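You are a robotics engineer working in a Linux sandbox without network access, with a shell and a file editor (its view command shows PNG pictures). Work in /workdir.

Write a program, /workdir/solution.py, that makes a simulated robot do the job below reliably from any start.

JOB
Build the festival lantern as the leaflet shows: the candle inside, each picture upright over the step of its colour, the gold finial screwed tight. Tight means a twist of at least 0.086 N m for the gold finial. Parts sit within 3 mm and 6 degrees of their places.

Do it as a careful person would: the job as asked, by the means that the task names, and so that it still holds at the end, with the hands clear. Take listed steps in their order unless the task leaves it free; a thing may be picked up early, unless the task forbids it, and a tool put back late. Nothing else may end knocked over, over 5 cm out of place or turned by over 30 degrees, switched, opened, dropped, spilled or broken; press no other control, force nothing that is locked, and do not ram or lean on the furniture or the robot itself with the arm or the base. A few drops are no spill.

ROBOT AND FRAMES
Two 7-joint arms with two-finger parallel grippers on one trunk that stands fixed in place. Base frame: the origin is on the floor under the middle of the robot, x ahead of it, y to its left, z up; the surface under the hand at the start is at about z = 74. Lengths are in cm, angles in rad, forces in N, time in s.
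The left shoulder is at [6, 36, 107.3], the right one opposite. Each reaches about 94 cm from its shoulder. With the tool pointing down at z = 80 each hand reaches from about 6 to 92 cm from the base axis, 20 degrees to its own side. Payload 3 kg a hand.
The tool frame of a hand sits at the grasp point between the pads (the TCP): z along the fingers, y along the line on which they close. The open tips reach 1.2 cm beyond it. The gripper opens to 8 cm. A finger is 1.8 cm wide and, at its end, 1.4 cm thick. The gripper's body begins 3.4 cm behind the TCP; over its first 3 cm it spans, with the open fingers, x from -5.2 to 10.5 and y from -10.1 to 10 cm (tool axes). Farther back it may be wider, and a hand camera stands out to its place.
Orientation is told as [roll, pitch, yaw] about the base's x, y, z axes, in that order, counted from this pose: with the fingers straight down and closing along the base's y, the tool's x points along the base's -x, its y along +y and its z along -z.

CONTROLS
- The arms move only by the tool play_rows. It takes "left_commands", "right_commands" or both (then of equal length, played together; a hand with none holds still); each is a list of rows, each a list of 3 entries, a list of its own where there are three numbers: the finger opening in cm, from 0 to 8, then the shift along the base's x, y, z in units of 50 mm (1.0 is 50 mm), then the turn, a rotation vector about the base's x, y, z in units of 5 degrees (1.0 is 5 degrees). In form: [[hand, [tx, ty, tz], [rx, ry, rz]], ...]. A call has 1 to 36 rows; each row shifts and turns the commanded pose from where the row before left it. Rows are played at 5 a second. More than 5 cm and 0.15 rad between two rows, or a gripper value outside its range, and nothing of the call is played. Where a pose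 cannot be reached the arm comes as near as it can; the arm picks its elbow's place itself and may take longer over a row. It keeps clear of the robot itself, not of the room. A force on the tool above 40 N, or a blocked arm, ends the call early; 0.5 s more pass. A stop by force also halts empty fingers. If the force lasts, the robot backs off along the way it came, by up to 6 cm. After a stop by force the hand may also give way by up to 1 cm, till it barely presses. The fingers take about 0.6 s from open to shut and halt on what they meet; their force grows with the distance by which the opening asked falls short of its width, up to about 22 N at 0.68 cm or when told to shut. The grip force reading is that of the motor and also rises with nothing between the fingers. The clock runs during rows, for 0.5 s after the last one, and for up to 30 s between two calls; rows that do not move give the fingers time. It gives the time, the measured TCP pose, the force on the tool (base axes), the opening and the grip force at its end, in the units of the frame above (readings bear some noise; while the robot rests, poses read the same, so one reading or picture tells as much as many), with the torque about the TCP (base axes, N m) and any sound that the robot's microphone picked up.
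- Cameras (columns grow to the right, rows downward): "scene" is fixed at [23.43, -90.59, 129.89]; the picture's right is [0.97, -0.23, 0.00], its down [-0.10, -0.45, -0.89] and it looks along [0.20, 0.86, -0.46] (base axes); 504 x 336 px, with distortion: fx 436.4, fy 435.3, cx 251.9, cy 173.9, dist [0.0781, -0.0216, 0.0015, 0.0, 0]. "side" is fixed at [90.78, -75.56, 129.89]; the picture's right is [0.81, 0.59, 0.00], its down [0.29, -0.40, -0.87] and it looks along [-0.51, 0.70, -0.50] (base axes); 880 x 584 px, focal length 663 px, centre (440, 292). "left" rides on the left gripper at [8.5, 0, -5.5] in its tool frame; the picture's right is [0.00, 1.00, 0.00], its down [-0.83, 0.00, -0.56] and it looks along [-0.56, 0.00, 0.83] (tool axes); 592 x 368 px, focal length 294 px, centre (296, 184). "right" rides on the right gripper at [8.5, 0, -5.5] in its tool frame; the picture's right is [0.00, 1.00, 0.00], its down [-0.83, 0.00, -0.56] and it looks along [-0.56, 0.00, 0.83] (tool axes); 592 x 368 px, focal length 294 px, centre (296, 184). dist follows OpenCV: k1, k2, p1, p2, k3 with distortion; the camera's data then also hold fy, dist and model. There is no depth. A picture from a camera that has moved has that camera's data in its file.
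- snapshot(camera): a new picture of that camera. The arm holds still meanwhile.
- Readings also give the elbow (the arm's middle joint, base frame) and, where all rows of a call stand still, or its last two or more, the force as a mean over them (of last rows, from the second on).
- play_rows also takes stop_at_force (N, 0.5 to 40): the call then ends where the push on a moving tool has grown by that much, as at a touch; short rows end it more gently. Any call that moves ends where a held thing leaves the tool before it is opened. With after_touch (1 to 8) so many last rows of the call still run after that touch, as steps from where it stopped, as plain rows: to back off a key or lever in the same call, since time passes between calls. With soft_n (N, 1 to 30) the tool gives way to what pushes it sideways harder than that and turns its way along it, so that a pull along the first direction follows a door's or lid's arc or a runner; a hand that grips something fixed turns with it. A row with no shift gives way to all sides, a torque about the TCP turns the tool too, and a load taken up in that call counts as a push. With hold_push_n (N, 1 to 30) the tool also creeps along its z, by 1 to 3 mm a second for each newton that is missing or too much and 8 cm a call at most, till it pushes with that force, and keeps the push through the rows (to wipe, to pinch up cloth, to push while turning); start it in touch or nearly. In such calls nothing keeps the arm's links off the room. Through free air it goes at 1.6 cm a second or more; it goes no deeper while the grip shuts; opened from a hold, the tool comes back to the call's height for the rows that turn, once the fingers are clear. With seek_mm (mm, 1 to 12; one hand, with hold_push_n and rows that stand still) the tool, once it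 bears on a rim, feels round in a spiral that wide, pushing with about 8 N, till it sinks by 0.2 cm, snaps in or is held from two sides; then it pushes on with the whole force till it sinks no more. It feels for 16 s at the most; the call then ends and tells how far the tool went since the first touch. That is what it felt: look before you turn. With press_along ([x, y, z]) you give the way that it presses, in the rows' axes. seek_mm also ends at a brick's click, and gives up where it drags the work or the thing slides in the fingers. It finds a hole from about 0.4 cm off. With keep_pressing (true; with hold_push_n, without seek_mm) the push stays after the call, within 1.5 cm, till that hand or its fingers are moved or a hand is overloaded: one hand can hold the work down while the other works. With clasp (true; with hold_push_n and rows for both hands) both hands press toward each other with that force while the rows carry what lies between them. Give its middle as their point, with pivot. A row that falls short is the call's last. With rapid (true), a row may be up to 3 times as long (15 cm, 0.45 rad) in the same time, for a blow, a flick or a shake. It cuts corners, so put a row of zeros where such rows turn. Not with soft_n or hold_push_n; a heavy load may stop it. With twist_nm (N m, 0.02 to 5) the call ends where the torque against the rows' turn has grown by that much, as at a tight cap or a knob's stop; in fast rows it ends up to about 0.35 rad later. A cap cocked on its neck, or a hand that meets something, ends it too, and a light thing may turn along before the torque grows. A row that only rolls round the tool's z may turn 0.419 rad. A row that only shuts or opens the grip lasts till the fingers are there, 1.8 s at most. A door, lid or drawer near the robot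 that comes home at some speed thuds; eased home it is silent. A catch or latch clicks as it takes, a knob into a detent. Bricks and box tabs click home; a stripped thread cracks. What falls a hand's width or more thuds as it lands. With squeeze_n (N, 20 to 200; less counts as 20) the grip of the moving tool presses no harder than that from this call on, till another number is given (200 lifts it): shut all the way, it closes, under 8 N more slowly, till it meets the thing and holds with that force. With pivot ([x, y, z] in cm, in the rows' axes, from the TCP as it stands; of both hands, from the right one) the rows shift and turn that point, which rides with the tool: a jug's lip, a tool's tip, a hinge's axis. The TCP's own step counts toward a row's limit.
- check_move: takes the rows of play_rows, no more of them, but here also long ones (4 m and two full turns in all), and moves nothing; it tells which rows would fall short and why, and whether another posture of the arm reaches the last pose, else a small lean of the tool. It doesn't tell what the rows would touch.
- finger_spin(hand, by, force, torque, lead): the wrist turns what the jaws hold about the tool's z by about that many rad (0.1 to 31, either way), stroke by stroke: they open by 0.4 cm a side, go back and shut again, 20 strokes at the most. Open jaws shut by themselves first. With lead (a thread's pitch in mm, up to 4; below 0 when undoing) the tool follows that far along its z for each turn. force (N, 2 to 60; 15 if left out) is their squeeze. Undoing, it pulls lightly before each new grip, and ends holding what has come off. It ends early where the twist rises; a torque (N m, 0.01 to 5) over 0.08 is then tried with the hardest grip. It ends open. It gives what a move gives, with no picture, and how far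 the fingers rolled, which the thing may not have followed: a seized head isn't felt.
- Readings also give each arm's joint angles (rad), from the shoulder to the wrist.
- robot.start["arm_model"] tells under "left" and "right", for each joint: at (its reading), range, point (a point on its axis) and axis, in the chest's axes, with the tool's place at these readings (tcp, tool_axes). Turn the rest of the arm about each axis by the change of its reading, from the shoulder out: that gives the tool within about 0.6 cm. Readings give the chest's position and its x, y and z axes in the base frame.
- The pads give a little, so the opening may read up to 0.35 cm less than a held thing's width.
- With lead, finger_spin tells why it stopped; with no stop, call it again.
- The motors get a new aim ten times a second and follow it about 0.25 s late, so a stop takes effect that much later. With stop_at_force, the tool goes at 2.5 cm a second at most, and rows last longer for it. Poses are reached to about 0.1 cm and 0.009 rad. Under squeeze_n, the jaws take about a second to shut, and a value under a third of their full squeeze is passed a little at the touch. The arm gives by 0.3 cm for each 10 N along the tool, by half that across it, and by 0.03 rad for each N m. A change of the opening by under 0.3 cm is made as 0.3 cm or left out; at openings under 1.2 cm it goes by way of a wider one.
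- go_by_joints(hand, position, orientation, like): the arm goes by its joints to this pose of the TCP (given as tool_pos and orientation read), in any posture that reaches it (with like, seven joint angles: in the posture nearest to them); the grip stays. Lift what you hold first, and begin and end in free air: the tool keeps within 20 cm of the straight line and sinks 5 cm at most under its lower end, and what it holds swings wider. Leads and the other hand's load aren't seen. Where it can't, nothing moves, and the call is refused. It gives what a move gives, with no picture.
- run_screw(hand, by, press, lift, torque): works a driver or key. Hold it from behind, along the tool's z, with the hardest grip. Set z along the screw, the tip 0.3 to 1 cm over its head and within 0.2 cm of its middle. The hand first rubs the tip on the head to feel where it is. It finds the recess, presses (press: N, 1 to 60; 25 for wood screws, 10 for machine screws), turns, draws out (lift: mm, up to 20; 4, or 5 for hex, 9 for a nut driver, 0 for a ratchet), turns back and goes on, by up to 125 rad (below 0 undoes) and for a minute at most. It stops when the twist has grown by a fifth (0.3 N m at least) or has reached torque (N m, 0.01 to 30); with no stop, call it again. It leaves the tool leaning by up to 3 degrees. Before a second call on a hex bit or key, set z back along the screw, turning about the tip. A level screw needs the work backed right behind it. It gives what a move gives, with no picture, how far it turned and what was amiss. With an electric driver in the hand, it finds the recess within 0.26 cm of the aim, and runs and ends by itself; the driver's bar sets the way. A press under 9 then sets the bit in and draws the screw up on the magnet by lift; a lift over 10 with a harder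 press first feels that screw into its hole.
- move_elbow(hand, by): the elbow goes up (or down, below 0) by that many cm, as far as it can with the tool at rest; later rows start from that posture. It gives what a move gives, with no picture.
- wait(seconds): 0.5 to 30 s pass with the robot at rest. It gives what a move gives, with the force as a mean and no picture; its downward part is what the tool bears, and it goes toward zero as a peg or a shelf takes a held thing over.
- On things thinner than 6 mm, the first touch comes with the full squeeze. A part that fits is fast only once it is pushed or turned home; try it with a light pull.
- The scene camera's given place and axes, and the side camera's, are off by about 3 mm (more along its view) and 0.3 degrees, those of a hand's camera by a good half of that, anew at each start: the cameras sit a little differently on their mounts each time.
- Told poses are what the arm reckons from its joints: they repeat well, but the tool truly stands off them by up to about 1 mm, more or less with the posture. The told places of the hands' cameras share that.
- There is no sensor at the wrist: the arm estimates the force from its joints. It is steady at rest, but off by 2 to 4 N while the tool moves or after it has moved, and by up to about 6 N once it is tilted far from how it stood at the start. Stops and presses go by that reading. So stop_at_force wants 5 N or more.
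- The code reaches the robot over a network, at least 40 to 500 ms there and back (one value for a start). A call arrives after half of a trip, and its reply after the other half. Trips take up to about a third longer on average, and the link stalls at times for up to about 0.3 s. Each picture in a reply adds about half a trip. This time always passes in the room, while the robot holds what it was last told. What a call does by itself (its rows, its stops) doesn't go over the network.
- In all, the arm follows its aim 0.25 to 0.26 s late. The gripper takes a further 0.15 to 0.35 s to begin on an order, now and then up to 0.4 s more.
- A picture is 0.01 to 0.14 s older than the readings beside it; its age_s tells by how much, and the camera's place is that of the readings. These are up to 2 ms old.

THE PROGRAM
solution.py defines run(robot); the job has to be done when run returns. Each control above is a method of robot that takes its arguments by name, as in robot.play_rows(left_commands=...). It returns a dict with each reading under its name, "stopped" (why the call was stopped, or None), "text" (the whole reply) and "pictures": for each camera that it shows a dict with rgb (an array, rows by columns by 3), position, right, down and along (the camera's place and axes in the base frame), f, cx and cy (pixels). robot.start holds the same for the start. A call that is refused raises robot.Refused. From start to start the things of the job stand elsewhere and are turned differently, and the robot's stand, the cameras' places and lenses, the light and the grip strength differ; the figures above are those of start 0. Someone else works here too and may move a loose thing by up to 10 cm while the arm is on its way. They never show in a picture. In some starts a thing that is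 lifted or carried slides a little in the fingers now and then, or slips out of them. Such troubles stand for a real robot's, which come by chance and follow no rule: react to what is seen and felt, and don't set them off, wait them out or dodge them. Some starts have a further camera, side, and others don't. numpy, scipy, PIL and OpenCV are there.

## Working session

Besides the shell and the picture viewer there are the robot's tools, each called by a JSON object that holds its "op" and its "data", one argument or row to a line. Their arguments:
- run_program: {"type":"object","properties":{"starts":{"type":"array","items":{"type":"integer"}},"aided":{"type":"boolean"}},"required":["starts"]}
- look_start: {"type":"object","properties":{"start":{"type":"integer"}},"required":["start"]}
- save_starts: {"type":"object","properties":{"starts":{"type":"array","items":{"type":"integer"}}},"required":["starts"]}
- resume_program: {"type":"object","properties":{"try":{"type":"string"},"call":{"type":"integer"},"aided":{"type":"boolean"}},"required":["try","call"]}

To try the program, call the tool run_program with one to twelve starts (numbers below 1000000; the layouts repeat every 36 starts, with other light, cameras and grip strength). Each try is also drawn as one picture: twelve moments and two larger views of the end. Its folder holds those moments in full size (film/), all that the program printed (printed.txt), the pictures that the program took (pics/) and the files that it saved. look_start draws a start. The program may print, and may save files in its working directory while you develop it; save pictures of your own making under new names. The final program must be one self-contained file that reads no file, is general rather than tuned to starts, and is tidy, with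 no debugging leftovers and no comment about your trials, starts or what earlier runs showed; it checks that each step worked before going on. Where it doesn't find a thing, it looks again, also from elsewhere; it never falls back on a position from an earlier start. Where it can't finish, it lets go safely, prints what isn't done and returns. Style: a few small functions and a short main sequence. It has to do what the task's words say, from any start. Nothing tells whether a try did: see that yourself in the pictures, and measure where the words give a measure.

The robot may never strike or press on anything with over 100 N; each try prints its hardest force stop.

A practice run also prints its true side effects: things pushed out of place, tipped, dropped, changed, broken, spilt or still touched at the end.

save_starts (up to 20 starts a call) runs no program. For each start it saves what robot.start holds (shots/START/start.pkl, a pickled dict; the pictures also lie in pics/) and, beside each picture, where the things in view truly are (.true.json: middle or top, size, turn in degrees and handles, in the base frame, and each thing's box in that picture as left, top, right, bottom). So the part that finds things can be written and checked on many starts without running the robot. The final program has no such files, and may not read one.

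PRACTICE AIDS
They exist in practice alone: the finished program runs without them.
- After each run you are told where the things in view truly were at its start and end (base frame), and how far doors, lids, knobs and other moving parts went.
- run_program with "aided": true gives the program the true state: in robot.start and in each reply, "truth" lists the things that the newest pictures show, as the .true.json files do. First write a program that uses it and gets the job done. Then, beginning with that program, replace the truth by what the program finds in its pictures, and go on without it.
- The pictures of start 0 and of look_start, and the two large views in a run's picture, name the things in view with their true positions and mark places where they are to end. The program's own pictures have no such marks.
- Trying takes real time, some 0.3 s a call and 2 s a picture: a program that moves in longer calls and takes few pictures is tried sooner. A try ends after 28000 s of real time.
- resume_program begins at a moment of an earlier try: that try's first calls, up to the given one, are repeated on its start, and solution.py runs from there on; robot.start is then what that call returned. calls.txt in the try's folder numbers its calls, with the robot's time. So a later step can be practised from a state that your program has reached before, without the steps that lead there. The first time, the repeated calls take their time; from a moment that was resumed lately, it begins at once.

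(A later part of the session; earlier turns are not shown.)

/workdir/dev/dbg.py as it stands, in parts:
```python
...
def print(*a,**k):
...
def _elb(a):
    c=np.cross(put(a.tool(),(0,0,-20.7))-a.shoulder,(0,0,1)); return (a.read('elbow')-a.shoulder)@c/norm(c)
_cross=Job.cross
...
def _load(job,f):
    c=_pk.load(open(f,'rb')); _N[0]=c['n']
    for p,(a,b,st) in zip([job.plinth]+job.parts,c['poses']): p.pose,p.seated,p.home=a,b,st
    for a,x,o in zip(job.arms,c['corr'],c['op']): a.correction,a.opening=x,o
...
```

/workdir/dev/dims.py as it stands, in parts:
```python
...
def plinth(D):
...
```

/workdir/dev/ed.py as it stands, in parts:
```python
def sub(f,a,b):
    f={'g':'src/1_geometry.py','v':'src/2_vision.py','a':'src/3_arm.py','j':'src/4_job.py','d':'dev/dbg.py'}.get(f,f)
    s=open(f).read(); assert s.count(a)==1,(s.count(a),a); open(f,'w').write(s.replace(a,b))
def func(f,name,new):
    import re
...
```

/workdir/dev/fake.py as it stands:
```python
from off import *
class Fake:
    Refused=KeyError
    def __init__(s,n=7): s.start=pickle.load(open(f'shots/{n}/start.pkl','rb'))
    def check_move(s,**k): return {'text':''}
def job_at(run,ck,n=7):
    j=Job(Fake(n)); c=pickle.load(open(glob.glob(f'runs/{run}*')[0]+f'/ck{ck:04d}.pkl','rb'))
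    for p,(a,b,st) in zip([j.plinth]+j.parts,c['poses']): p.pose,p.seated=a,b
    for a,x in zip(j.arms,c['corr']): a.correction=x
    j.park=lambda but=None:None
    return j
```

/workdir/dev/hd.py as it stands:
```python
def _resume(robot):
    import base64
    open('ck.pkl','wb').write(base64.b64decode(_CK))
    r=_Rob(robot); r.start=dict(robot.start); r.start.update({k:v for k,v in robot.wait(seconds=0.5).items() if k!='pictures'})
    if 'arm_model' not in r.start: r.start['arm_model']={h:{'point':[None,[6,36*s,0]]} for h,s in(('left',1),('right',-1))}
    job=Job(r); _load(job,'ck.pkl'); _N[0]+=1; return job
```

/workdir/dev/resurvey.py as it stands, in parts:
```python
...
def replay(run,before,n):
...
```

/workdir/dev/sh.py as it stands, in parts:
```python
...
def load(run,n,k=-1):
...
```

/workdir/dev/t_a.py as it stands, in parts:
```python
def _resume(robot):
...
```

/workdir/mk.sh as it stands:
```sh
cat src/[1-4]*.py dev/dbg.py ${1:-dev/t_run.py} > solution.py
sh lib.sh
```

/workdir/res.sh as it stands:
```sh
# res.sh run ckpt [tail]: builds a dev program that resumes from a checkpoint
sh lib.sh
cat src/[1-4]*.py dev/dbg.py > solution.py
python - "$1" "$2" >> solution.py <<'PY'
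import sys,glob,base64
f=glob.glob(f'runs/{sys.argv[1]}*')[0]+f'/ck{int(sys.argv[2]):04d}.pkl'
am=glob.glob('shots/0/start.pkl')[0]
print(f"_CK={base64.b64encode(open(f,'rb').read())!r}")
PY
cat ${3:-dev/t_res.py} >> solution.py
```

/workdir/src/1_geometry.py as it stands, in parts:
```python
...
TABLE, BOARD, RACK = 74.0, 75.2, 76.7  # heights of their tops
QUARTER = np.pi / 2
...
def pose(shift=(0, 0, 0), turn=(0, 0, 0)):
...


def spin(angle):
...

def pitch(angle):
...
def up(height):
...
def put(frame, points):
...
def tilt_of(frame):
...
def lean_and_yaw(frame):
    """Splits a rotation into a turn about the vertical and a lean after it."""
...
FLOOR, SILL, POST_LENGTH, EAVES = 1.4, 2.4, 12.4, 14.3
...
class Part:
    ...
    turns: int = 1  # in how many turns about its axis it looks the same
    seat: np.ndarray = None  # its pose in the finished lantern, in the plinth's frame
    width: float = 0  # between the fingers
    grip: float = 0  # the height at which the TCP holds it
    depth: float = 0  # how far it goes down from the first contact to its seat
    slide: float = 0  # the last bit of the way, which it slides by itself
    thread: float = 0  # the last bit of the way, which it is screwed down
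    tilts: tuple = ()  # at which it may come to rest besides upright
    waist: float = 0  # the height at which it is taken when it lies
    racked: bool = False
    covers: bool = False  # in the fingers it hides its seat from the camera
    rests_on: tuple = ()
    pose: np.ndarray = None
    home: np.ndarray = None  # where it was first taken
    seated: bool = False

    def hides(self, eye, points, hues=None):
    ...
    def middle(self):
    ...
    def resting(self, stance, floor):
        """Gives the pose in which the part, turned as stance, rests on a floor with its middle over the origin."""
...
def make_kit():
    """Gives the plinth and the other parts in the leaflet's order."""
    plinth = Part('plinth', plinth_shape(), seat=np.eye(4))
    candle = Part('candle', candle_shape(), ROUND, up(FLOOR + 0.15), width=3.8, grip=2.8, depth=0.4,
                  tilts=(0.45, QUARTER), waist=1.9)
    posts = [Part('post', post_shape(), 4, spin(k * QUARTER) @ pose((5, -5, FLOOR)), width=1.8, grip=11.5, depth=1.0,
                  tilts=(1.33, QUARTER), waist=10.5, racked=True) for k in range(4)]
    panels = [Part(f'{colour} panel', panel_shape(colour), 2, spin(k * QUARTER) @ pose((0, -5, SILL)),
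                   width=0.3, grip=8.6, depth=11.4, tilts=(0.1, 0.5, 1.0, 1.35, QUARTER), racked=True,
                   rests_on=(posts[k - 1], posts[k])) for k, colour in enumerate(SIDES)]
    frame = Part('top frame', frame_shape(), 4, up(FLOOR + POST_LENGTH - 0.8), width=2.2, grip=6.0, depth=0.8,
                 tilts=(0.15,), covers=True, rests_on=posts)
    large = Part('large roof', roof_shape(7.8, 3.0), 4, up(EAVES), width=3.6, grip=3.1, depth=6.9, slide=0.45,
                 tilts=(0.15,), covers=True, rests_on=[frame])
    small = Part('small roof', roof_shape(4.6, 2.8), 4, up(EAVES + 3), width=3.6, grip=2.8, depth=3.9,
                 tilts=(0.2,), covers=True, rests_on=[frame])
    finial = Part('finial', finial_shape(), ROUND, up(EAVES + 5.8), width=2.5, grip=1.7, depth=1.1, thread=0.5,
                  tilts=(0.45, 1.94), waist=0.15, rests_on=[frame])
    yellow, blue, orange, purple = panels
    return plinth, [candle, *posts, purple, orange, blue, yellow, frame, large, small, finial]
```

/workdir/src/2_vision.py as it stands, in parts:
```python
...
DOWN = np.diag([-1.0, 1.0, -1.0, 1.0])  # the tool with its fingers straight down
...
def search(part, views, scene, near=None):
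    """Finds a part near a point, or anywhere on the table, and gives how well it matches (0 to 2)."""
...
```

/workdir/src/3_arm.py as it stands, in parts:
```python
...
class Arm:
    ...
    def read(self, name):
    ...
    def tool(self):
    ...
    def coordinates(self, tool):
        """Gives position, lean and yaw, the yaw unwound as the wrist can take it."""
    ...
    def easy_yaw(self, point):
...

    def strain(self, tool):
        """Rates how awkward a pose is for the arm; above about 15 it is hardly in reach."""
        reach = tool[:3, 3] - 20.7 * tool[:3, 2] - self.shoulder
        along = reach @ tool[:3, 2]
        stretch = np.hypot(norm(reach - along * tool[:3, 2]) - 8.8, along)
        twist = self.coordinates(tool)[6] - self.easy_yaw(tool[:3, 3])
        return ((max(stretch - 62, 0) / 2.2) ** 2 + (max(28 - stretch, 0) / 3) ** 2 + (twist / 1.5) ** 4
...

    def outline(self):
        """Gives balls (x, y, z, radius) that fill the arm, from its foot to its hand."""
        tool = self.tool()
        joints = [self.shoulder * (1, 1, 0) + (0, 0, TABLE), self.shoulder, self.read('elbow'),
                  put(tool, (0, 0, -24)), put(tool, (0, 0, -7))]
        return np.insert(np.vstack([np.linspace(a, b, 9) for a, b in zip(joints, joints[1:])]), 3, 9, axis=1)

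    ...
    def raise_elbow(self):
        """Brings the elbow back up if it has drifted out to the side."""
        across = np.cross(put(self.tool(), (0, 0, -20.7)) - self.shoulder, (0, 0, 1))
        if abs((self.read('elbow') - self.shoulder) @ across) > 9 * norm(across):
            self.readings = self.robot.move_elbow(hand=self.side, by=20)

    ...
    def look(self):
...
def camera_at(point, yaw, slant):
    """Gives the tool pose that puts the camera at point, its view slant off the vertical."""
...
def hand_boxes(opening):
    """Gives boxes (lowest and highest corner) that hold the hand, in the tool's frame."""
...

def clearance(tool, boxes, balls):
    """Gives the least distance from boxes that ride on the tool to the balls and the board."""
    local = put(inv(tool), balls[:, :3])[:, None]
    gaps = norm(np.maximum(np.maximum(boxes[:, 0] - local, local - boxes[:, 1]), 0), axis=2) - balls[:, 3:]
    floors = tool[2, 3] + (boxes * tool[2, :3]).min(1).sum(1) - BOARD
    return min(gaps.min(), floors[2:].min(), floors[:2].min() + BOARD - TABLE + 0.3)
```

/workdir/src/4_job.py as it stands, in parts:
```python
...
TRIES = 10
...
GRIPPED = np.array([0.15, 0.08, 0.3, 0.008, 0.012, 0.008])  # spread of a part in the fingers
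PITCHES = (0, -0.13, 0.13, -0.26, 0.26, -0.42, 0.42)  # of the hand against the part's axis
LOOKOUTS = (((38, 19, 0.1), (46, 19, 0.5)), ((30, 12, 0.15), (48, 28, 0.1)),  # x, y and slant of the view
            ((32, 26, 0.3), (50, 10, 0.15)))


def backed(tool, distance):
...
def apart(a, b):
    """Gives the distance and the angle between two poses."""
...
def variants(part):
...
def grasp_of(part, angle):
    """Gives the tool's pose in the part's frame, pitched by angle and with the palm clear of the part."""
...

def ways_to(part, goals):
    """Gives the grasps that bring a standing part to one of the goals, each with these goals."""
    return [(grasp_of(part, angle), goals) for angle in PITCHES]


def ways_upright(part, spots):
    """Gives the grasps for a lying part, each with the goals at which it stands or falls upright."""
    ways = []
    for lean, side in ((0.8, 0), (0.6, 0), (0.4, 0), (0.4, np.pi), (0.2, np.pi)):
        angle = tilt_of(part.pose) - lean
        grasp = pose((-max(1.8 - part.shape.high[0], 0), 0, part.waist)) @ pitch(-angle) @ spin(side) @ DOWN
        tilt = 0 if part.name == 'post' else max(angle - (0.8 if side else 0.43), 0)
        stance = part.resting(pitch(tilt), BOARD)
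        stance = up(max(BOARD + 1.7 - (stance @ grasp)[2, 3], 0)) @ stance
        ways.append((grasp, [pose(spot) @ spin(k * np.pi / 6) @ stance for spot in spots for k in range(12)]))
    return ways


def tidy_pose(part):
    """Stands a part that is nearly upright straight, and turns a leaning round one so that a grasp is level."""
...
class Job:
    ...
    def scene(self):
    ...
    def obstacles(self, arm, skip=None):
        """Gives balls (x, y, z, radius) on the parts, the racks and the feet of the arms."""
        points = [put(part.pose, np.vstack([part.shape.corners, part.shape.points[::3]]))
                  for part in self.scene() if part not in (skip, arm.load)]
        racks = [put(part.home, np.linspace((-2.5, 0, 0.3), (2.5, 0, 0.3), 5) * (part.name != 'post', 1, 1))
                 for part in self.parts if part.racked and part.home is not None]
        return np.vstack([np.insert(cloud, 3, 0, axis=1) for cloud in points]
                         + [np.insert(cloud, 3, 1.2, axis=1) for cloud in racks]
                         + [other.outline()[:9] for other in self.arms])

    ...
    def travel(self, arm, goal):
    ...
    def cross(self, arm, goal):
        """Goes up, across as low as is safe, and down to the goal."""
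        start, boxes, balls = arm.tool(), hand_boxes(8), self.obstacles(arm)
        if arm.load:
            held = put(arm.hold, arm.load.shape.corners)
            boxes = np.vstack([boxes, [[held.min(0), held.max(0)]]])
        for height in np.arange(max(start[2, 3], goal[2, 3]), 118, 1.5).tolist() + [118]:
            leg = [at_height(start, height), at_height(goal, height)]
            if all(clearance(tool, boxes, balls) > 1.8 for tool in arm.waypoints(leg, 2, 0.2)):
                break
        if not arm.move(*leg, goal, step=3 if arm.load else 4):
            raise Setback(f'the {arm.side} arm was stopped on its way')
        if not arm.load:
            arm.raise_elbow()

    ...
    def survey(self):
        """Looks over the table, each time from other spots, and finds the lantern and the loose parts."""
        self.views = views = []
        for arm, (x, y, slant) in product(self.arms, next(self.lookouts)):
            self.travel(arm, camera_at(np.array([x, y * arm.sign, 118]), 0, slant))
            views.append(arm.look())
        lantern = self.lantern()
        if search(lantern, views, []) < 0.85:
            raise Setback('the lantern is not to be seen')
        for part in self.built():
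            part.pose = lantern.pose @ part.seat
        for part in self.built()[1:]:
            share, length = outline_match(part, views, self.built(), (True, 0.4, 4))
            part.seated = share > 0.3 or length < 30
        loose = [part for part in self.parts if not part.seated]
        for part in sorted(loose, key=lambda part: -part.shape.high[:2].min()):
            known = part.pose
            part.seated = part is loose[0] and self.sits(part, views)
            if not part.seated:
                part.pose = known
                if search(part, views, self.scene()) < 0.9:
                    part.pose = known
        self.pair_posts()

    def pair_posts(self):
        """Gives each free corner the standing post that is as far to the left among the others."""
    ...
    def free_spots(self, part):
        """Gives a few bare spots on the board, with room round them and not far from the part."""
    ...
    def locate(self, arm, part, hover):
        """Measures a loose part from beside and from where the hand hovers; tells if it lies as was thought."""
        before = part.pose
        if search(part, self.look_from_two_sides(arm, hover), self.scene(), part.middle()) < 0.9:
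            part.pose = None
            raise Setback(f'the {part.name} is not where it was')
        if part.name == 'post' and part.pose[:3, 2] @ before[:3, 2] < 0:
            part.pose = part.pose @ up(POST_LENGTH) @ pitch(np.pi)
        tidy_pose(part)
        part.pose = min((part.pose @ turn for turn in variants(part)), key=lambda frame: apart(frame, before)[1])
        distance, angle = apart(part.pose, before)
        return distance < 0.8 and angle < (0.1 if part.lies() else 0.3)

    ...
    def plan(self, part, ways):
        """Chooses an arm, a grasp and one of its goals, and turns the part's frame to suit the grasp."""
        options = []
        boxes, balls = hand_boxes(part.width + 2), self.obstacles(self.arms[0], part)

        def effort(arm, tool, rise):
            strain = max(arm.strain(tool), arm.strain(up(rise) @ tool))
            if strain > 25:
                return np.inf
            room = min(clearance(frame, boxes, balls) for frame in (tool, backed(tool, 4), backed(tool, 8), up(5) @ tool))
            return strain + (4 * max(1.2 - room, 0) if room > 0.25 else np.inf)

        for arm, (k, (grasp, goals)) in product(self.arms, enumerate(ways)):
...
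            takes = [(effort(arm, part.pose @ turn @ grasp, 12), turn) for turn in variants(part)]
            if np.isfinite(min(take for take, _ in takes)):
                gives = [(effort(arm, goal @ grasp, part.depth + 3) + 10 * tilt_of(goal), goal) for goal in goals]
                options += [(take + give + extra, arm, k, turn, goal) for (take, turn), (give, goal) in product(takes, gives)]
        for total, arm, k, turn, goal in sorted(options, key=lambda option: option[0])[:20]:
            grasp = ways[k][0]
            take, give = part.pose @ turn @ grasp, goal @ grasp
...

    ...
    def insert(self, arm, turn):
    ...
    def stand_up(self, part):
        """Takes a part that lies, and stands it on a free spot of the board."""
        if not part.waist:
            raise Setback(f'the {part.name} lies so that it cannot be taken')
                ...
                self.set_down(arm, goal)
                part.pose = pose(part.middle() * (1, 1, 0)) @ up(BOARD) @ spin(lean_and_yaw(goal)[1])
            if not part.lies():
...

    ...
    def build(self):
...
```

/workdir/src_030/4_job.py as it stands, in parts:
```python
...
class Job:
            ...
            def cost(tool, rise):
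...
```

View /workdir/dev/a.png

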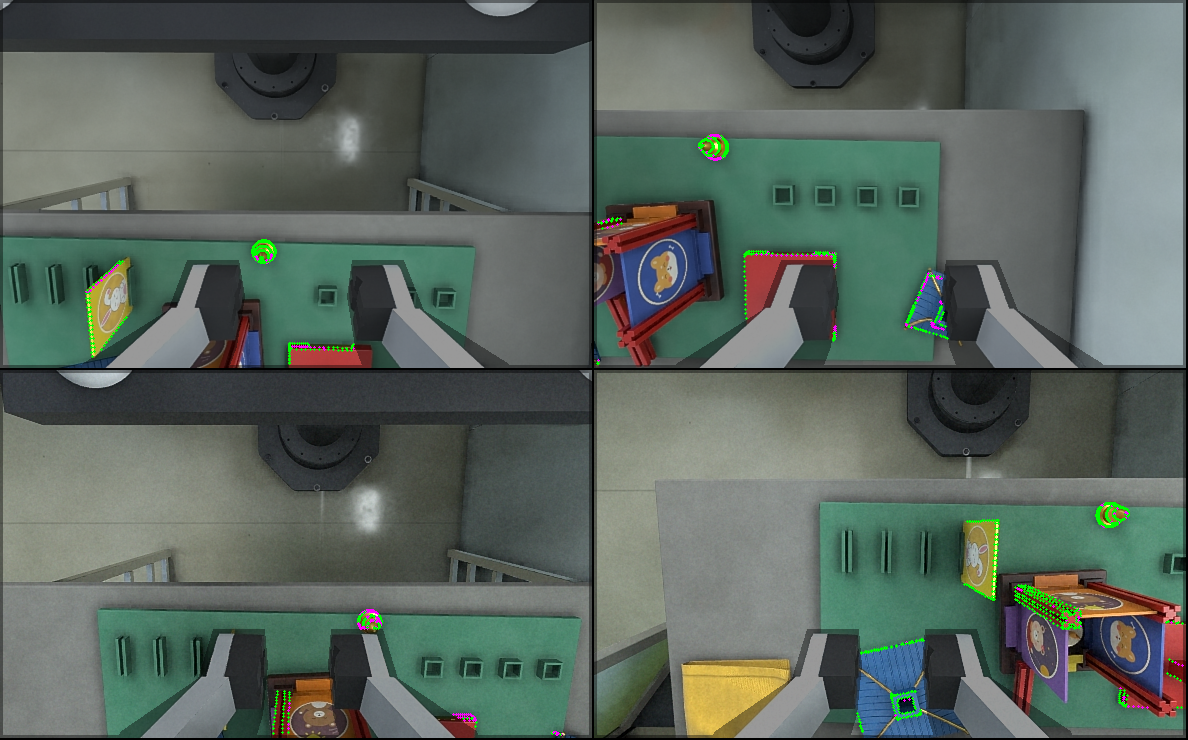

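```bash
cd /workdir && python - <<'E'
import sys; sys.path.insert(0,'dev')
from ed import *
sub('j','''LOOKOUTS = (((38, 19, 0.1), (46, 19, 0.5)), ((30, 12, 0.15), (48, 28, 0.1)),  # x, y and slant of the view
            ((32, 26, 0.3), (50, 10, 0.15)))
''','''LOOKOUTS = (((-17, 19, 0, 0.1), (-9, 19, 0, 0.5)),  # x and y from the plinth, yaw and slant of the left camera
            ((-10, 32, -QUARTER, 0.45), (10, 20, -QUARTER, 0.45)),
            ((-16, 12, 0, 0.4), (3, 30, -1.2, 0.35)))
''')
sub('j','''        for arm, (x, y, slant) in product(self.arms, next(self.lookouts)):
            self.travel(arm, camera_at(np.array([x, y * arm.sign, 118]), 0, slant))
''','''        centre = (55, 0) if self.plinth.pose is None else self.plinth.pose[:2, 3]
        for arm, (x, y, yaw, slant) in product(self.arms, next(self.lookouts)):
            spot = np.clip(centre[0] + x, 34, 72), np.clip(centre[1] + y * arm.sign, -44, 36), 118
            self.travel(arm, camera_at(spot, yaw * arm.sign, slant))
''')
sub('j',"views, []) < 0.85:","views, []) < 0.7:")
open('dev/t_a.py','w').write(open('dev/hd.py').read()+'''
_HOMES=%r
def run(robot):
    job=_resume(robot); next(job.lookouts)
    for p,h in zip(job.parts,_HOMES):
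        if p.seated: p.home=np.array(h)
    try: job.build(); print('tight',job.tight)
    finally: _pk.dump(_shots,open('shots.pkl','wb'))
''' % [p[0].tolist() for p in __import__('pickle').load(open('runs/030_start5/ck0014.pkl','rb'))['poses'][1:]])
E
sh res.sh 030_start5 152 dev/t_a.py
```

```text
(no output)
```

{"op": "resume_program", "data": {
  "try": "030_start5",
  "call": 152,
  "aided": true
}}

```text
start 5: the program ran to its end; ended at 735 s after 121 calls; force stops 0; side effects: none; picture: runs/031_start5/film.png
truly, at the start (base frame, cm): lantern plinth middle [62.5, -4.7, 76.4], turned 93.0 degrees; battery candle middle [42.9, -23.6, 77.1], turned -12.0 degrees; lantern post middle [54.2, 30.8, 81.4], turned -91.0 degrees; lantern post middle [54.1, 24.8, 81.4], turned -91.0 degrees; lantern post middle [54.0, 18.8, 81.4], turned -91.0 degrees; lantern post middle [53.9, 12.8, 81.4], turned -91.0 degrees; yellow picture panel middle [52.3, -17.7, 80.4], turned -1.0 degrees; blue picture panel middle [52.2, -23.3, 80.4], turned -1.0 degrees; orange picture panel middle [52.1, -28.9, 80.4], turned -1.0 degrees; purple picture panel middle [52.0, -34.5, 80.4], turned -1.0 degrees; top frame middle [69.0, 13.4, 79.3], turned -1.0 degrees; large roof middle [74.0, -26.0, 76.7], turned 13.0 degrees; small roof middle [71.1, 36.5, 76.4], turned 158.0 degrees; gold finial middle [46.9, 3.0, 76.8], turned 61.0 degrees; green craft board middle [62.6, -1.8, 75.3], turned -91.0 degrees; lantern leaflet middle [98.8, 23.0, 87.3], turned -74.0 degrees
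truly, at the end (base frame, cm): lantern plinth middle [62.5, -4.7, 76.4], turned 93.0 degrees; battery candle middle [62.5, -4.6, 79.4], turned 22.0 degrees; lantern post middle [57.2, 0.0, 82.8], turned -87.0 degrees; lantern post middle [67.3, 0.5, 82.8], turned -87.0 degrees; lantern post middle [57.7, -10.0, 82.8], turned -84.0 degrees; lantern post middle [73.5, -9.3, 77.5], turned -86.0 degrees; yellow picture panel middle [52.3, -17.7, 80.4], turned -1.0 degrees; blue picture panel middle [52.2, -23.3, 80.4], turned -1.0 degrees; orange picture panel middle [52.1, -28.9, 80.4], turned -1.0 degrees; purple picture panel middle [52.0, -34.4, 80.4], turned -1.0 degrees; top frame middle [69.0, 13.4, 79.3], turned -1.0 degrees; large roof middle [74.0, -26.0, 76.7], turned 13.0 degrees; small roof middle [71.1, 36.6, 76.4], turned 158.0 degrees; gold finial middle [46.9, 3.0, 76.8], turned 61.0 degrees; green craft board middle [62.6, -1.8, 75.3], turned -91.0 degrees
Setback: no hand can bring the post to its place.
Setback: no hand can bring the post to its place.
Setback: no hand can bring the post to its place.
Setback: no hand can bring the post to its place.
Setback: no hand can bring the post to its place.
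Setback: no hand can bring the post to its place.
Setback: no hand can bring the post to its place.
Setback: no hand can bring the post to its place.
Setback: no hand can bring the post to its place.
Setback: no hand can bring the post to its place.
tight False
```

```bash
cd /workdir && head -64 runs/031_start5/log.txt | cut -c1-200
```

```text
   [163] search lantern 1.30 at [62.427 -4.647 82.024] tilt 0.1 yaw 92.7 | err [-0.07  0.05  5.62] yaw -0.3 tilt 0.1/0
   [163] search large roof 1.67 at [ 73.989 -26.036  76.556] tilt 0.1 yaw 13.1 | err [-0.01 -0.04 -0.14] yaw 0.1 tilt 0.1/0
   [163] search top frame 1.78 at [68.956 13.44  79.268] tilt 0.2 yaw -1.4 | err [-0.04  0.04 -0.03] yaw -0.4 tilt 0.2/0
   [163] search small roof 1.30 at [71.015 36.73  76.274] tilt 9.4 yaw 67.2 | err [-0.09  0.23 -0.13] yaw -0.8 tilt 9.4/9
   [163] search finial 1.73 at [46.865  3.136 76.697] tilt 1.5 yaw 33.1 | err [-0.04  0.14 -0.1 ] yaw -27.9 tilt 1.5/0
   [163] fit post d=[ 0.204 -0.07   0.059 -0.018 -0.001  0.044] out=0.03/197 det=0.30/449 | err [-5.64 -0.05  5.29] yaw 1.2 tilt 1.1/104
   [163] search post 1.33 at [73.383 -9.26  77.414] tilt 76.5 yaw -85.7 | err [-0.12  0.04 -0.09] yaw 0.3 tilt 76.5/104
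   [163] search orange panel 1.24 at [ 52.066 -28.872  80.499] tilt 0.1 yaw -0.7 | err [-0.03  0.03  0.1 ] yaw 0.3 tilt 0.1/0
   [163] search blue panel 1.27 at [ 52.169 -23.281  80.566] tilt 0.1 yaw -1.0 | err [-0.03  0.02  0.17] yaw -0.0 tilt 0.1/0
   [163] search yellow panel 1.41 at [ 52.257 -17.678  80.397] tilt 0.3 yaw 178.9 | err [-0.04  0.02 -0.  ] yaw -0.1 tilt 0.3/0
=== checkpoint 163 survey
[164] plan purple panel: right take [62.7 -9.6 86.1] lean 0 yaw 3 strain 0.4 give [ 52.1 -34.4  83.9] lean 0 yaw -1 strain 0.1
   [168] search purple panel 1.24 at [62.889 -9.691 82.819] tilt 0.1 yaw 2.7 | err [0.09 0.01 0.02] yaw -0.3 tilt 0.1/0
   [172] fit purple panel d=[ 0.    -0.023 -0.008  0.    -0.     0.004] out=0.62/11 det=0.91/11 | err [ 0.09 -0.01  0.01] yaw -0.1 tilt 0.0/0
   [175] fit purple panel (held) d=[-0.003 -0.052  0.121 -0.005  0.001  0.001] out=0.40/5 det=0.88/8 | err [ 0.14 -0.07  0.04] yaw -0.3 tilt 0.5/0
[175] pick gap 0.31 force 26.8
   [178] fit purple panel (held) d=[-0.091  0.083  0.04   0.009  0.003  0.   ] out=0.81/42 det=1.00/45 | err [ 0.03 -0.08  0.12] yaw 0.5 tilt 0.8/1
[181] lower left -0.06 f [0.5 0.4 4.6] posts [0, 0, 0, 104]
[183] set_down done
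[183] plan SETBACK no hand can bring the post to its place
[183] stand_up SETBACK no hand can bring the post to its place
[183] install SETBACK no hand can bring the post to its place
Setback: no hand can bring the post to its place.
   [193] search lantern 1.48 at [62.437 -4.602 81.987] tilt 0.1 yaw 92.8 | err [-0.06  0.1   5.59] yaw -0.2 tilt 0.1/0
   [193] search large roof 1.65 at [ 74.014 -26.012  76.443] tilt 0.2 yaw 13.2 | err [ 0.01 -0.01 -0.26] yaw 0.2 tilt 0.2/0
   [193] search top frame 1.74 at [68.953 13.528 79.263] tilt 0.1 yaw -1.1 | err [-0.05  0.13 -0.04] yaw -0.1 tilt 0.1/0
   [193] search small roof 1.44 at [71.03  36.768 76.391] tilt 9.5 yaw 67.7 | err [-0.07  0.17 -0.01] yaw -0.3 tilt 9.5/9
   [193] search finial 1.74 at [46.849  3.213 76.664] tilt 1.4 yaw 33.8 | err [-0.05  0.21 -0.14] yaw -27.2 tilt 1.4/0
   [193] fit post d=[ 0.193 -0.266 -0.026  0.031 -0.011  0.037] out=0.16/159 det=0.35/349 | err [-5.68 -0.51  5.17] yaw 1.0 tilt 2.0/104
   [193] search post 1.33 at [73.412 -9.154 77.295] tilt 76.5 yaw -86.8 | err [-0.09  0.15 -0.2 ] yaw -0.8 tilt 76.5/104
   [193] search purple panel 1.34 at [ 52.018 -34.396  80.49 ] tilt 0.3 yaw -1.1 | err [0.02 0.   0.09] yaw -0.1 tilt 0.3/0
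   [193] search orange panel 1.17 at [ 52.122 -28.867  80.601] tilt 0.3 yaw -0.8 | err [0.02 0.03 0.2 ] yaw 0.2 tilt 0.3/0
   [193] search blue panel 1.24 at [ 52.194 -23.262  80.499] tilt 0.3 yaw -1.1 | err [-0.01  0.04  0.1 ] yaw -0.1 tilt 0.3/0
   [193] search yellow panel 1.57 at [ 52.256 -17.57   80.295] tilt 0.4 yaw -1.0 | err [-0.04  0.13 -0.11] yaw -0.0 tilt 0.4/0
=== checkpoint 193 survey
[193] plan SETBACK no hand can bring the post to its place
[193] stand_up SETBACK no hand can bring the post to its place
[193] install SETBACK no hand can bring the post to its place
Setback: no hand can bring the post to its place.
   [203] search lantern 1.55 at [62.503 -4.592 81.94 ] tilt 0.2 yaw 92.9 | err [0.   0.11 5.54] yaw -0.1 tilt 0.2/0
   [203] search large roof 1.75 at [ 74.099 -25.998  76.417] tilt 0.2 yaw 13.3 | err [ 0.1   0.   -0.28] yaw 0.3 tilt 0.2/0
   [203] search top frame 1.77 at [69.012 13.573 79.166] tilt 0.1 yaw -0.9 | err [ 0.01  0.17 -0.13] yaw 0.1 tilt 0.1/0
   [203] search small roof 1.37 at [70.995 36.789 76.316] tilt 9.6 yaw 67.4 | err [-0.11  0.19 -0.08] yaw -0.6 tilt 9.6/9
   [203] search finial 1.66 at [46.802  3.232 76.581] tilt 1.4 yaw 30.7 | err [-0.1   0.23 -0.22] yaw -30.3 tilt 1.4/0
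   [203] fit post d=[ 0.356 -0.076  0.008 -0.001 -0.016  0.041] out=0.12/158 det=0.27/503 | err [-5.5  -0.1   5.14] yaw 1.2 tilt 1.0/104
   [203] search post 1.30 at [73.421 -9.158 77.26 ] tilt 76.7 yaw -85.6 | err [-0.08  0.14 -0.24] yaw 0.4 tilt 76.7/104
   [203] search purple panel 1.47 at [ 52.044 -34.48   80.275] tilt 0.2 yaw -1.0 | err [ 0.04 -0.08 -0.13] yaw 0.0 tilt 0.2/0
   [203] search orange panel 1.10 at [ 52.164 -28.901  80.437] tilt 0.2 yaw -0.8 | err [ 0.06 -0.    0.04] yaw 0.2 tilt 0.2/0
   [203] search blue panel 1.41 at [ 52.215 -23.251  80.421] tilt 0.3 yaw -0.6 | err [0.02 0.05 0.02] yaw 0.4 tilt 0.3/0
   [203] search yellow panel 1.55 at [ 52.308 -17.655  80.123] tilt 0.8 yaw -1.1 | err [ 0.01  0.04 -0.28] yaw -0.1 tilt 0.8/0
=== checkpoint 203 survey
[203] plan SETBACK no hand can bring the post to its place
[203] stand_up SETBACK no hand can bring the post to its place
[203] install SETBACK no hand can bring the post to its place
Setback: no hand can bring the post to its place.
   [213] search lantern 1.57 at [62.428 -4.642 81.944] tilt 0.1 yaw 92.8 | err [-0.07  0.06  5.54] yaw -0.2 tilt 0.1/0
   [213] search large roof 1.65 at [ 74.025 -26.036  76.44 ] tilt 0.2 yaw 13.1 | err [ 0.03 -0.04 -0.26] yaw 0.1 tilt 0.2/0
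   [213] search top frame 1.79 at [68.957 13.462 79.202] tilt 0.1 yaw -1.1 | err [-0.04  0.06 -0.1 ] yaw -0.1 tilt 0.1/0
   [213] search small roof 1.32 at [71.011 36.801 76.203] tilt 9.7 yaw 67.5 | err [-0.09  0.2  -0.2 ] yaw -0.5 tilt 9.7/9
   [213] search finial 1.80 at [46.88   3.149 76.637] tilt 1.4 yaw 33.3 | err [-0.02  0.15 -0.16] yaw -27.7 tilt 1.4/0
   [213] fit post d=[ 0.201 -0.099 -0.07  -0.015  0.012  0.025] out=0.07/207 det=0.30/466 | err [-5.56 -0.09  5.07] yaw 0.2 tilt 1.0/104
   [213] search post 1.37 at [73.4   -9.238 77.301] tilt 76.6 yaw -85.6 | err [-0.1   0.06 -0.2 ] yaw 0.4 tilt 76.6/104
   [213] search purple panel 1.29 at [ 52.68  -34.103  79.67 ] tilt 11.4 yaw 178.7 | err [ 0.68  0.3  -0.73] yaw -0.3 tilt 11.4/0
   [213] search orange panel 1.21 at [ 52.067 -28.882  80.375] tilt 0.3 yaw -1.0 | err [-0.03  0.02 -0.02] yaw 0.0 tilt 0.3/0
```

```bash
cd /workdir && python - <<'E'
import sys; sys.path.insert(0,'dev')
from ed import *
sub('g',"tilts=(1.33, QUARTER), waist=10.5","tilts=(0.45, 0.9, 1.33, QUARTER), waist=10.5")
func('a','clearance','')
sub('a','''    def outline(self):''','''    def wrist(self, tool):
        """Gives the middle of the wrist, which stands off the tool's axis toward the shoulder."""
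        flange = put(tool, (0, 0, -20.7))
        aside = np.cross(np.cross(tool[:3, 2], self.shoulder - flange), tool[:3, 2])
        return flange + 8.8 * aside / norm(aside)

    def clearance(self, tool, boxes, balls):
        """Gives the least distance from the wrist and from boxes that ride on the tool to the balls and the board."""
        local, wrist = put(inv(tool), balls[:, :3])[:, None], self.wrist(tool)
        gaps = norm(np.maximum(np.maximum(boxes[:, 0] - local, local - boxes[:, 1]), 0), axis=2) - balls[:, 3:]
        floors = tool[2, 3] + (boxes * tool[2, :3]).min(1).sum(1) - BOARD
        floors[:2] += BOARD - TABLE + 0.3  # the tips may reach beside the board
        return min(gaps.min(), floors.min(), norm(balls[balls[:, 3] < 2, :3] - wrist, axis=1).min() - 7.5, wrist[2] - BOARD - 7.5)

    def outline(self):''')
func('a','strain','''
    def strain(self, tool):
        """Rates how awkward a pose is for the arm; above about 15 it is hardly in reach."""
        stretch = norm(self.wrist(tool) - self.shoulder)
        twist = self.coordinates(tool)[6] - self.easy_yaw(tool[:3, 3])
        return ((max(stretch - 62, 0) / 2.2) ** 2 + (max(28 - stretch, 0) / 3) ** 2 + (twist / 1.5) ** 4
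                + (tilt_of(tool @ DOWN) / 0.4) ** 2 + (max(-self.sign * (tool[1, 3] + 3) - 6, 0) / 4) ** 2)
''')
func('a','outline','''
    def foot(self):
        """Gives balls (x, y, z, radius) that fill the arm below its shoulder."""
        return np.insert(np.linspace(self.shoulder * (1, 1, 0) + (0, 0, TABLE), self.shoulder, 9), 3, 9, axis=1)
''')
sub('a',"across = np.cross(put(self.tool(), (0, 0, -20.7)) - self.shoulder, (0, 0, 1))","across = np.cross(self.wrist(self.tool()) - self.shoulder, (0, 0, 1))")
sub('j',"other.outline()[:9]","other.foot()")
sub('j',"all(clearance(tool","all(arm.clearance(tool")
sub('j',"min(clearance(frame, boxes, balls) for frame in (tool, backed(tool, 4), backed(tool, 8), up(5) @ tool))",
"min(arm.clearance(frame, boxes, balls)\n                       for frame in (tool, backed(tool, 4), backed(tool, 8), up(5) @ tool))")
func('j','ways_to','''
def ways_to(part, goals):
    """Gives the grasps that bring a standing part to one of the goals, each with these goals and a cost."""
    return [(grasp_of(part, angle), goals, 15 * abs(angle)) for angle in PITCHES]
''')
func('j','ways_upright','''
def ways_upright(part, spots):
    """Gives the grasps for a lying part, each with the goals at which it stands or falls upright and a cost."""
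    ways, long = [], part.name == 'post'
    for end, lean, side in product((np.eye(4), END_FOR_END)[:1 + long], (0.8, 0.6, 0.4, 0.2, 0), (0, np.pi)):
        angle = tilt_of(part.pose @ end) - lean
        grasp = pose((-max(1.8 - part.shape.high[0], 0), 0, part.waist)) @ pitch(-angle) @ spin(side) @ DOWN
        tilt = 0 if long else max(angle - (0.8 if side else 0.43), 0)
        stance = part.resting(pitch(tilt), BOARD)
        stance = up(max(BOARD + 1.7 - (stance @ grasp)[2, 3], 0)) @ stance @ inv(end)
        goals = [pose(spot) @ spin(k * np.pi / 6) @ stance for spot in spots for k in range(12)]
        ways.append((end @ grasp, goals, 25 * tilt + 3 * tilt_of(end)))
    return ways
''')
sub('j',"PITCHES = ","END_FOR_END = up(POST_LENGTH) @ pitch(np.pi)\nPITCHES = ")
sub('j',"part.pose = part.pose @ up(POST_LENGTH) @ pitch(np.pi)","part.pose = part.pose @ END_FOR_END")
sub('j',"(k, (grasp, goals))","(k, (grasp, goals, cost))")
sub('j',"extra = 15 * tilt_of(grasp @ DOWN) + 2 * self.tried[part, arm, k]","cost += 2 * self.tried[part, arm, k]")
sub('j',"(effort(arm, goal @ grasp, part.depth + 3) + 10 * tilt_of(goal), goal)","(effort(arm, goal @ grasp, part.depth + 3), goal)")
sub('j',"take + give + extra,","take + give + cost,")
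sub('j','''                if search(part, views, self.scene()) < 0.9:
                    part.pose = known
''','''                if search(part, views, self.scene()) < 0.9:
                    part.pose = known
                elif part.name == 'post' and known is not None:
                    part.pose = min(part.pose, part.pose @ END_FOR_END, key=lambda place: apart(place, known)[0])
''')
sub('j',"                part.pose = pose(part.middle() * (1, 1, 0)) @ up(BOARD) @ spin(lean_and_yaw(goal)[1])",
"                part.pose = pose(part.middle() * (1, 1, 0)) @ up(BOARD) @ spin(lean_and_yaw(arm.tool() @ DOWN)[1])")
sub('d',"c=np.cross(put(a.tool(),(0,0,-20.7))-a.shoulder,(0,0,1))","c=np.cross(a.wrist(a.tool())-a.shoulder,(0,0,1))")
sub('dev/fake.py',"p.pose,p.seated=a,b","p.pose,p.seated,p.home=a,b,st")
s=open('src/3_arm.py').read().rstrip('\n')+'\n'; open('src/3_arm.py','w').write(s)
E
sh mk.sh; cat > dev/x.py <<'E'
from resurvey import *
j,th=replay('031_start5',193,193); j.views=[j.arms[k//2].look() for k in range(4)]
p=[p for p in j.parts if p.name=='post' and not p.seated][0]
def desc(a,T): c=a.coordinates(T); return f'{c[:3].round(1)} lean {np.degrees(c[3:5])} yaw {np.degrees(c[6]):.0f} strain {a.strain(T):.1f}'
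for flip in (0,1):
    p.pose=p.pose@END_FOR_END
    t=time.time(); sp=j.free_spots(p); print(sp,np.degrees(tilt_of(p.pose)))
    a,g,goal=j.plan(p,ways_upright(p,sp)); print(a.side,desc(a,p.pose@g),desc(a,goal@g),np.degrees(tilt_of(goal)),time.time()-t)
E
python dev/x.py
```

```text
[array([ 50, -10,   0]), array([62, 28,  0]), array([ 62, -34,   0]), array([ 64, -16,   0])] 103.49039981146635Traceback (most recent call last):
  File "/workdir/dev/x.py", line 8, in <module>
    a,g,goal=j.plan(p,ways_upright(p,sp)); print(a.side,desc(a,p.pose@g),desc(a,goal@g),np.degrees(tilt_of(goal)),time.time()-t)
             ~~~~~~^^^^^^^^^^^^^^^^^^^^^^
  File "/workdir/dev/lib.py", line 952, in plan
    raise Setback(f'no hand can bring the {part.name} to its place')
lib.Setback: no hand can bring the post to its place
```

```bash
cd /workdir && cat > dev/x.py <<'E'
from resurvey import *
j,th=replay('031_start5',193,193); j.views=[j.arms[k//2].look() for k in range(4)]
p=[p for p in j.parts if p.name=='post' and not p.seated][0]
def desc(a,T): c=a.coordinates(T); return f'{c[:3].round(1)} lean {np.degrees(c[3:5])} yaw {np.degrees(c[6]):.0f} strain {a.strain(T):.1f}'
sp=j.free_spots(p); a=j.arms[1]; boxes,balls=hand_boxes(3.8),j.obstacles(a,p)
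print(p.pose)
for g,goals,c in ways_upright(p,sp):
    T=min((p.pose@t@g for t in variants(p)),key=lambda T:T[2,2])
    G=min((x@g for x in goals),key=lambda T:a.strain(T)+100*(a.clearance(T,boxes,balls)<0.25))
    print(desc(a,T),f'{a.clearance(T,boxes,balls):.2f} |',desc(a,G),f'{a.clearance(G,boxes,balls):.2f}')
E
python dev/x.py
```

```text
[[ 0.06  0.23 -0.97 79.43]
 [-1.    0.01 -0.06 -8.78]
 [-0.01  0.97  0.23 75.85]
 [ 0.    0.    0.    1.  ]]
[69.5 -9.4 79.2] lean [  3.04 -45.74] yaw 183 strain 7.3 -4.01 | [ 63.5 -16.8  85.7] lean [ 26.56 -15.34] yaw 60 strain 1.8 0.89
[69.5 -9.4 79.2] lean [  3.04 -45.74] yaw 3 strain 4.3 -4.01 | [ 62.5 -33.2  85.7] lean [-26.56  15.34] yaw 60 strain 1.8 1.60
[69.5 -9.4 79.2] lean [  2.39 -34.3 ] yaw 183 strain 5.5 -0.67 | [ 61.5 -34.8  85.7] lean [ 36.49 -21.07] yaw 60 strain 3.4 0.39
[69.5 -9.4 79.2] lean [  2.39 -34.3 ] yaw 3 strain 2.6 -0.67 | [ 62.5 -33.2  85.7] lean [-36.49  21.07] yaw 60 strain 3.4 0.84
[69.5 -9.4 79.2] lean [  1.72 -22.86] yaw 183 strain 4.3 0.00 | [ 64.  -16.9  85.7] lean [53.59 -0.  ] yaw 90 strain 5.5 0.56
[69.5 -9.4 79.2] lean [  1.72 -22.86] yaw 3 strain 1.3 0.00 | [49.2 -9.5 85.7] lean [-26.8  -46.41] yaw 150 strain 6.0 3.08
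[69.5 -9.4 79.2] lean [  1.05 -11.42] yaw 183 strain 3.5 0.00 | [ 62.  -34.9  85.7] lean [65.05 -0.  ] yaw 90 strain 8.1 1.59
[69.5 -9.4 79.2] lean [  1.05 -11.42] yaw 3 strain 0.6 0.00 | [49.2 -9.5 85.7] lean [-32.53 -56.34] yaw 150 strain 8.6 3.67
[69.5 -9.4 79.2] lean [0.37 0.02] yaw 183 strain 3.3 0.00 | [ 62.  -34.9  85.7] lean [76.51 -0.  ] yaw 90 strain 11.2 1.11
[69.5 -9.4 79.2] lean [0.37 0.02] yaw 3 strain 0.3 0.00 | [49.2 -9.5 85.7] lean [-38.25 -66.26] yaw 150 strain 11.7 4.24
[77.8 -8.9 77.2] lean [-2.47 45.77] yaw 4 strain 115.7 0.67 | [ 62.  -34.9  85.7] lean [57.65 -0.  ] yaw 90 strain 6.4 1.57
[77.8 -8.9 77.2] lean [-2.47 45.77] yaw 184 strain 119.0 -3.13 | [49.2 -9.5 85.7] lean [-28.83 -49.93] yaw 150 strain 6.9 3.30
[77.8 -8.9 77.2] lean [-1.75 34.34] yaw 4 strain 77.0 1.90 | [ 62.  -34.9  85.7] lean [69.11 -0.  ] yaw 90 strain 9.2 1.60
[77.8 -8.9 77.2] lean [-1.75 34.34] yaw 184 strain 80.2 -1.07 | [49.2 -9.5 85.7] lean [-34.56 -59.85] yaw 150 strain 9.6 3.88
[77.8 -8.9 77.2] lean [-1.03 22.9 ] yaw 4 strain 45.7 1.96 | [ 62.  -34.9  85.7] lean [80.57 -0.  ] yaw 90 strain 12.4 0.72
[77.8 -8.9 77.2] lean [-1.03 22.9 ] yaw 184 strain 49.0 1.10 | [49.2 -9.5 85.7] lean [-40.29 -69.78] yaw 150 strain 12.9 4.28
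[77.8 -8.9 77.2] lean [-0.33 11.46] yaw 3 strain 23.1 2.08 | [ 63.5 -16.8  85.7] lean [ 79.7  -46.02] yaw 60 strain 16.1 -3.24
[77.8 -8.9 77.2] lean [-0.33 11.46] yaw 183 strain 26.3 2.08 | [49.2 -9.5 85.7] lean [-46.02 -79.7 ] yaw 150 strain 16.7 2.37
[77.8 -8.9 77.2] lean [0.37 0.02] yaw 3 strain 9.1 2.26 | [ 63.5 -16.8  85.7] lean [ 89.63 -51.75] yaw 60 strain 20.4 -5.04
[77.8 -8.9 77.2] lean [0.37 0.02] yaw 183 strain 12.4 2.26 | [ 62.  -33.1  85.7] lean [-103.49    0.  ] yaw 90 strain 20.4 -4.05
```

```bash
cd /workdir && python - <<'E'
import sys; sys.path.insert(0,'dev')
from ed import *
sub('g',"waist: float = 0  # the height at which it is taken when it lies","waists: tuple = ()  # the heights at which it may be taken when it lies")
sub('g',"waist=1.9","waists=(1.9,)")
sub('g',"waist=10.5","waists=(8.9, 10.8)")
sub('g',"waist=0.15","waists=(0.15,)")
sub('j',"""    for end, lean, side in product((np.eye(4), END_FOR_END)[:1 + long], (0.8, 0.6, 0.4, 0.2, 0), (0, np.pi)):
""","""    ends = (np.eye(4), END_FOR_END)[:1 + long]
    for end, waist, lean, side in product(ends, part.waists, (0.8, 0.6, 0.4, 0.2, 0), (0, np.pi)):
""")
sub('j',"0, part.waist))","0, waist))")
sub('j',"if not part.waist:","if not part.waists:")
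s=open('dev/t_a.py').read().replace("    try: job.build()","    global TRIES; TRIES=2\n    try: job.build()"); open('dev/t_a.py','w').write(s)
E
sh res.sh 030_start5 152 dev/t_a.py; cat > dev/x.py <<'E'
from resurvey import *
j,th=replay('031_start5',193,193); j.views=[j.arms[k//2].look() for k in range(4)]
p=[p for p in j.parts if p.name=='post' and not p.seated][0]
def desc(a,T): c=a.coordinates(T); return f'{c[:3].round(1)} lean {np.degrees(c[3:5])} yaw {np.degrees(c[6]):.0f} strain {a.strain(T):.1f}'
for flip in (0,1):
    p.pose=p.pose@END_FOR_END
    t=time.time(); sp=j.free_spots(p); print(sp,np.degrees(tilt_of(p.pose)))
    a,g,goal=j.plan(p,ways_upright(p,sp)); print(a.side,desc(a,p.pose@g),desc(a,goal@g),np.degrees(tilt_of(goal)),time.time()-t)
E
python dev/x.py
```

```text
[array([ 50, -10,   0]), array([62, 28,  0]), array([ 62, -34,   0]), array([ 64, -16,   0])] 103.49039981146635
right [76.2 -9.  77.6] lean [-0.33 11.46] yaw 183 strain 20.2 [49.2 -9.5 84.1] lean [-46.02 -79.7 ] yaw 150 strain 16.7 0.0 0.9893009662628174
[array([ 50, -10,   0]), array([62, 28,  0]), array([ 62, -34,   0]), array([ 64, -16,   0])] 76.50960018853365
right [76.2 -9.  77.6] lean [-0.33 11.46] yaw 183 strain 20.2 [49.2 -9.5 84.1] lean [-46.02 -79.7 ] yaw 150 strain 16.7 180.0 0.9921369552612305
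```

```bash
cd /workdir && cat > dev/x.py <<'E'
from resurvey import *
j,th=replay('031_start5',193,193); j.views=[j.arms[k//2].look() for k in range(4)]
p=[p for p in j.parts if p.name=='post' and not p.seated][0]
def desc(a,T): c=a.coordinates(T); return f'{c[:3].round(1)} lean {np.degrees(c[3:5])} yaw {np.degrees(c[6]):.0f} strain {a.strain(T):.1f}'
sp=j.free_spots(p); a=j.arms[1]; boxes,balls=hand_boxes(3.8),j.obstacles(a,p)
for g,goals,c in ways_upright(p,sp)[1:10:2]:
    T=min((p.pose@t@g for t in variants(p)),key=lambda T:T[2,2])
    for F in (T,backed(T,4),backed(T,8),up(5)@T):
        local=put(inv(F), balls[:, :3])[:, None]
        gaps = norm(np.maximum(np.maximum(boxes[:, 0] - local, local - boxes[:, 1]), 0), axis=2) - balls[:, 3:]
        i,k=np.unravel_index(gaps.argmin(),gaps.shape)
        print(desc(a,F),f'{a.clearance(F,boxes,balls):.2f}',k,balls[i],gaps.min().round(2))
E
python dev/x.py
```

```text
[71.  -9.3 78.8] lean [  3.04 -45.74] yaw 3 strain 4.3 -4.40 5 [ 59.15 -10.84  76.48   0.  ] 0.0
[68.1 -9.5 81.6] lean [  3.04 -45.74] yaw 3 strain 4.3 -1.70 5 [ 59.15 -10.84  77.48   0.  ] 0.0
[65.3 -9.7 84.4] lean [  3.04 -45.74] yaw 3 strain 4.3 0.00 4 [56.71 -0.38 88.88  0.  ] 0.0
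[71.  -9.3 83.8] lean [  3.04 -45.74] yaw 3 strain 4.3 0.00 4 [66.7   0.11 88.9   0.  ] 0.0
[71.  -9.3 78.8] lean [  2.39 -34.3 ] yaw 3 strain 2.6 -1.47 5 [ 59.73 -10.34  76.98   0.  ] 0.0
[68.8 -9.5 82.1] lean [  2.39 -34.3 ] yaw 3 strain 2.6 0.00 4 [66.7   0.11 88.9   0.  ] 0.0
[66.5 -9.6 85.4] lean [  2.39 -34.3 ] yaw 3 strain 2.6 0.00 5 [ 58.2  -10.32  88.88   0.  ] 0.0
[71.  -9.3 83.8] lean [  2.39 -34.3 ] yaw 3 strain 2.6 0.00 4 [66.7   0.11 88.9   0.  ] 0.0
[71.  -9.3 78.8] lean [  1.72 -22.86] yaw 3 strain 1.3 -0.76 4 [66.7   0.11 88.9   0.  ] 0.0
[69.5 -9.4 82.5] lean [  1.72 -22.86] yaw 3 strain 1.3 0.00 4 [66.7   0.11 88.9   0.  ] 0.0
[67.9 -9.5 86.2] lean [  1.72 -22.86] yaw 3 strain 1.3 0.00 5 [ 58.2  -10.32  88.88   0.  ] 0.0
[71.  -9.3 83.8] lean [  1.72 -22.86] yaw 3 strain 1.3 0.00 4 [66.7   0.11 88.9   0.  ] 0.0
[71.  -9.3 78.8] lean [  1.05 -11.42] yaw 3 strain 0.6 0.00 4 [66.7   0.11 88.9   0.  ] 0.0
[70.2 -9.4 82.7] lean [  1.05 -11.42] yaw 3 strain 0.6 0.00 4 [66.7   0.11 88.9   0.  ] 0.0
[69.4 -9.5 86.7] lean [  1.05 -11.42] yaw 3 strain 0.6 0.00 5 [ 58.58 -10.03  88.88   0.  ] 0.0
[71.  -9.3 83.8] lean [  1.05 -11.42] yaw 3 strain 0.6 0.00 4 [66.7   0.11 88.9   0.  ] 0.0
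[71.  -9.3 78.8] lean [0.37 0.02] yaw 3 strain 0.3 0.00 4 [67.7   0.16 88.9   0.  ] 0.0
[71.  -9.3 82.8] lean [0.37 0.02] yaw 3 strain 0.3 0.00 4 [67.7   0.16 88.9   0.  ] 0.0
[71.  -9.4 86.8] lean [0.37 0.02] yaw 3 strain 0.3 1.37 4 [68.11 -0.21 88.9   0.  ] 1.37
[71.  -9.3 83.8] lean [0.37 0.02] yaw 3 strain 0.3 0.00 4 [67.7   0.16 88.9   0.  ] 0.0
```

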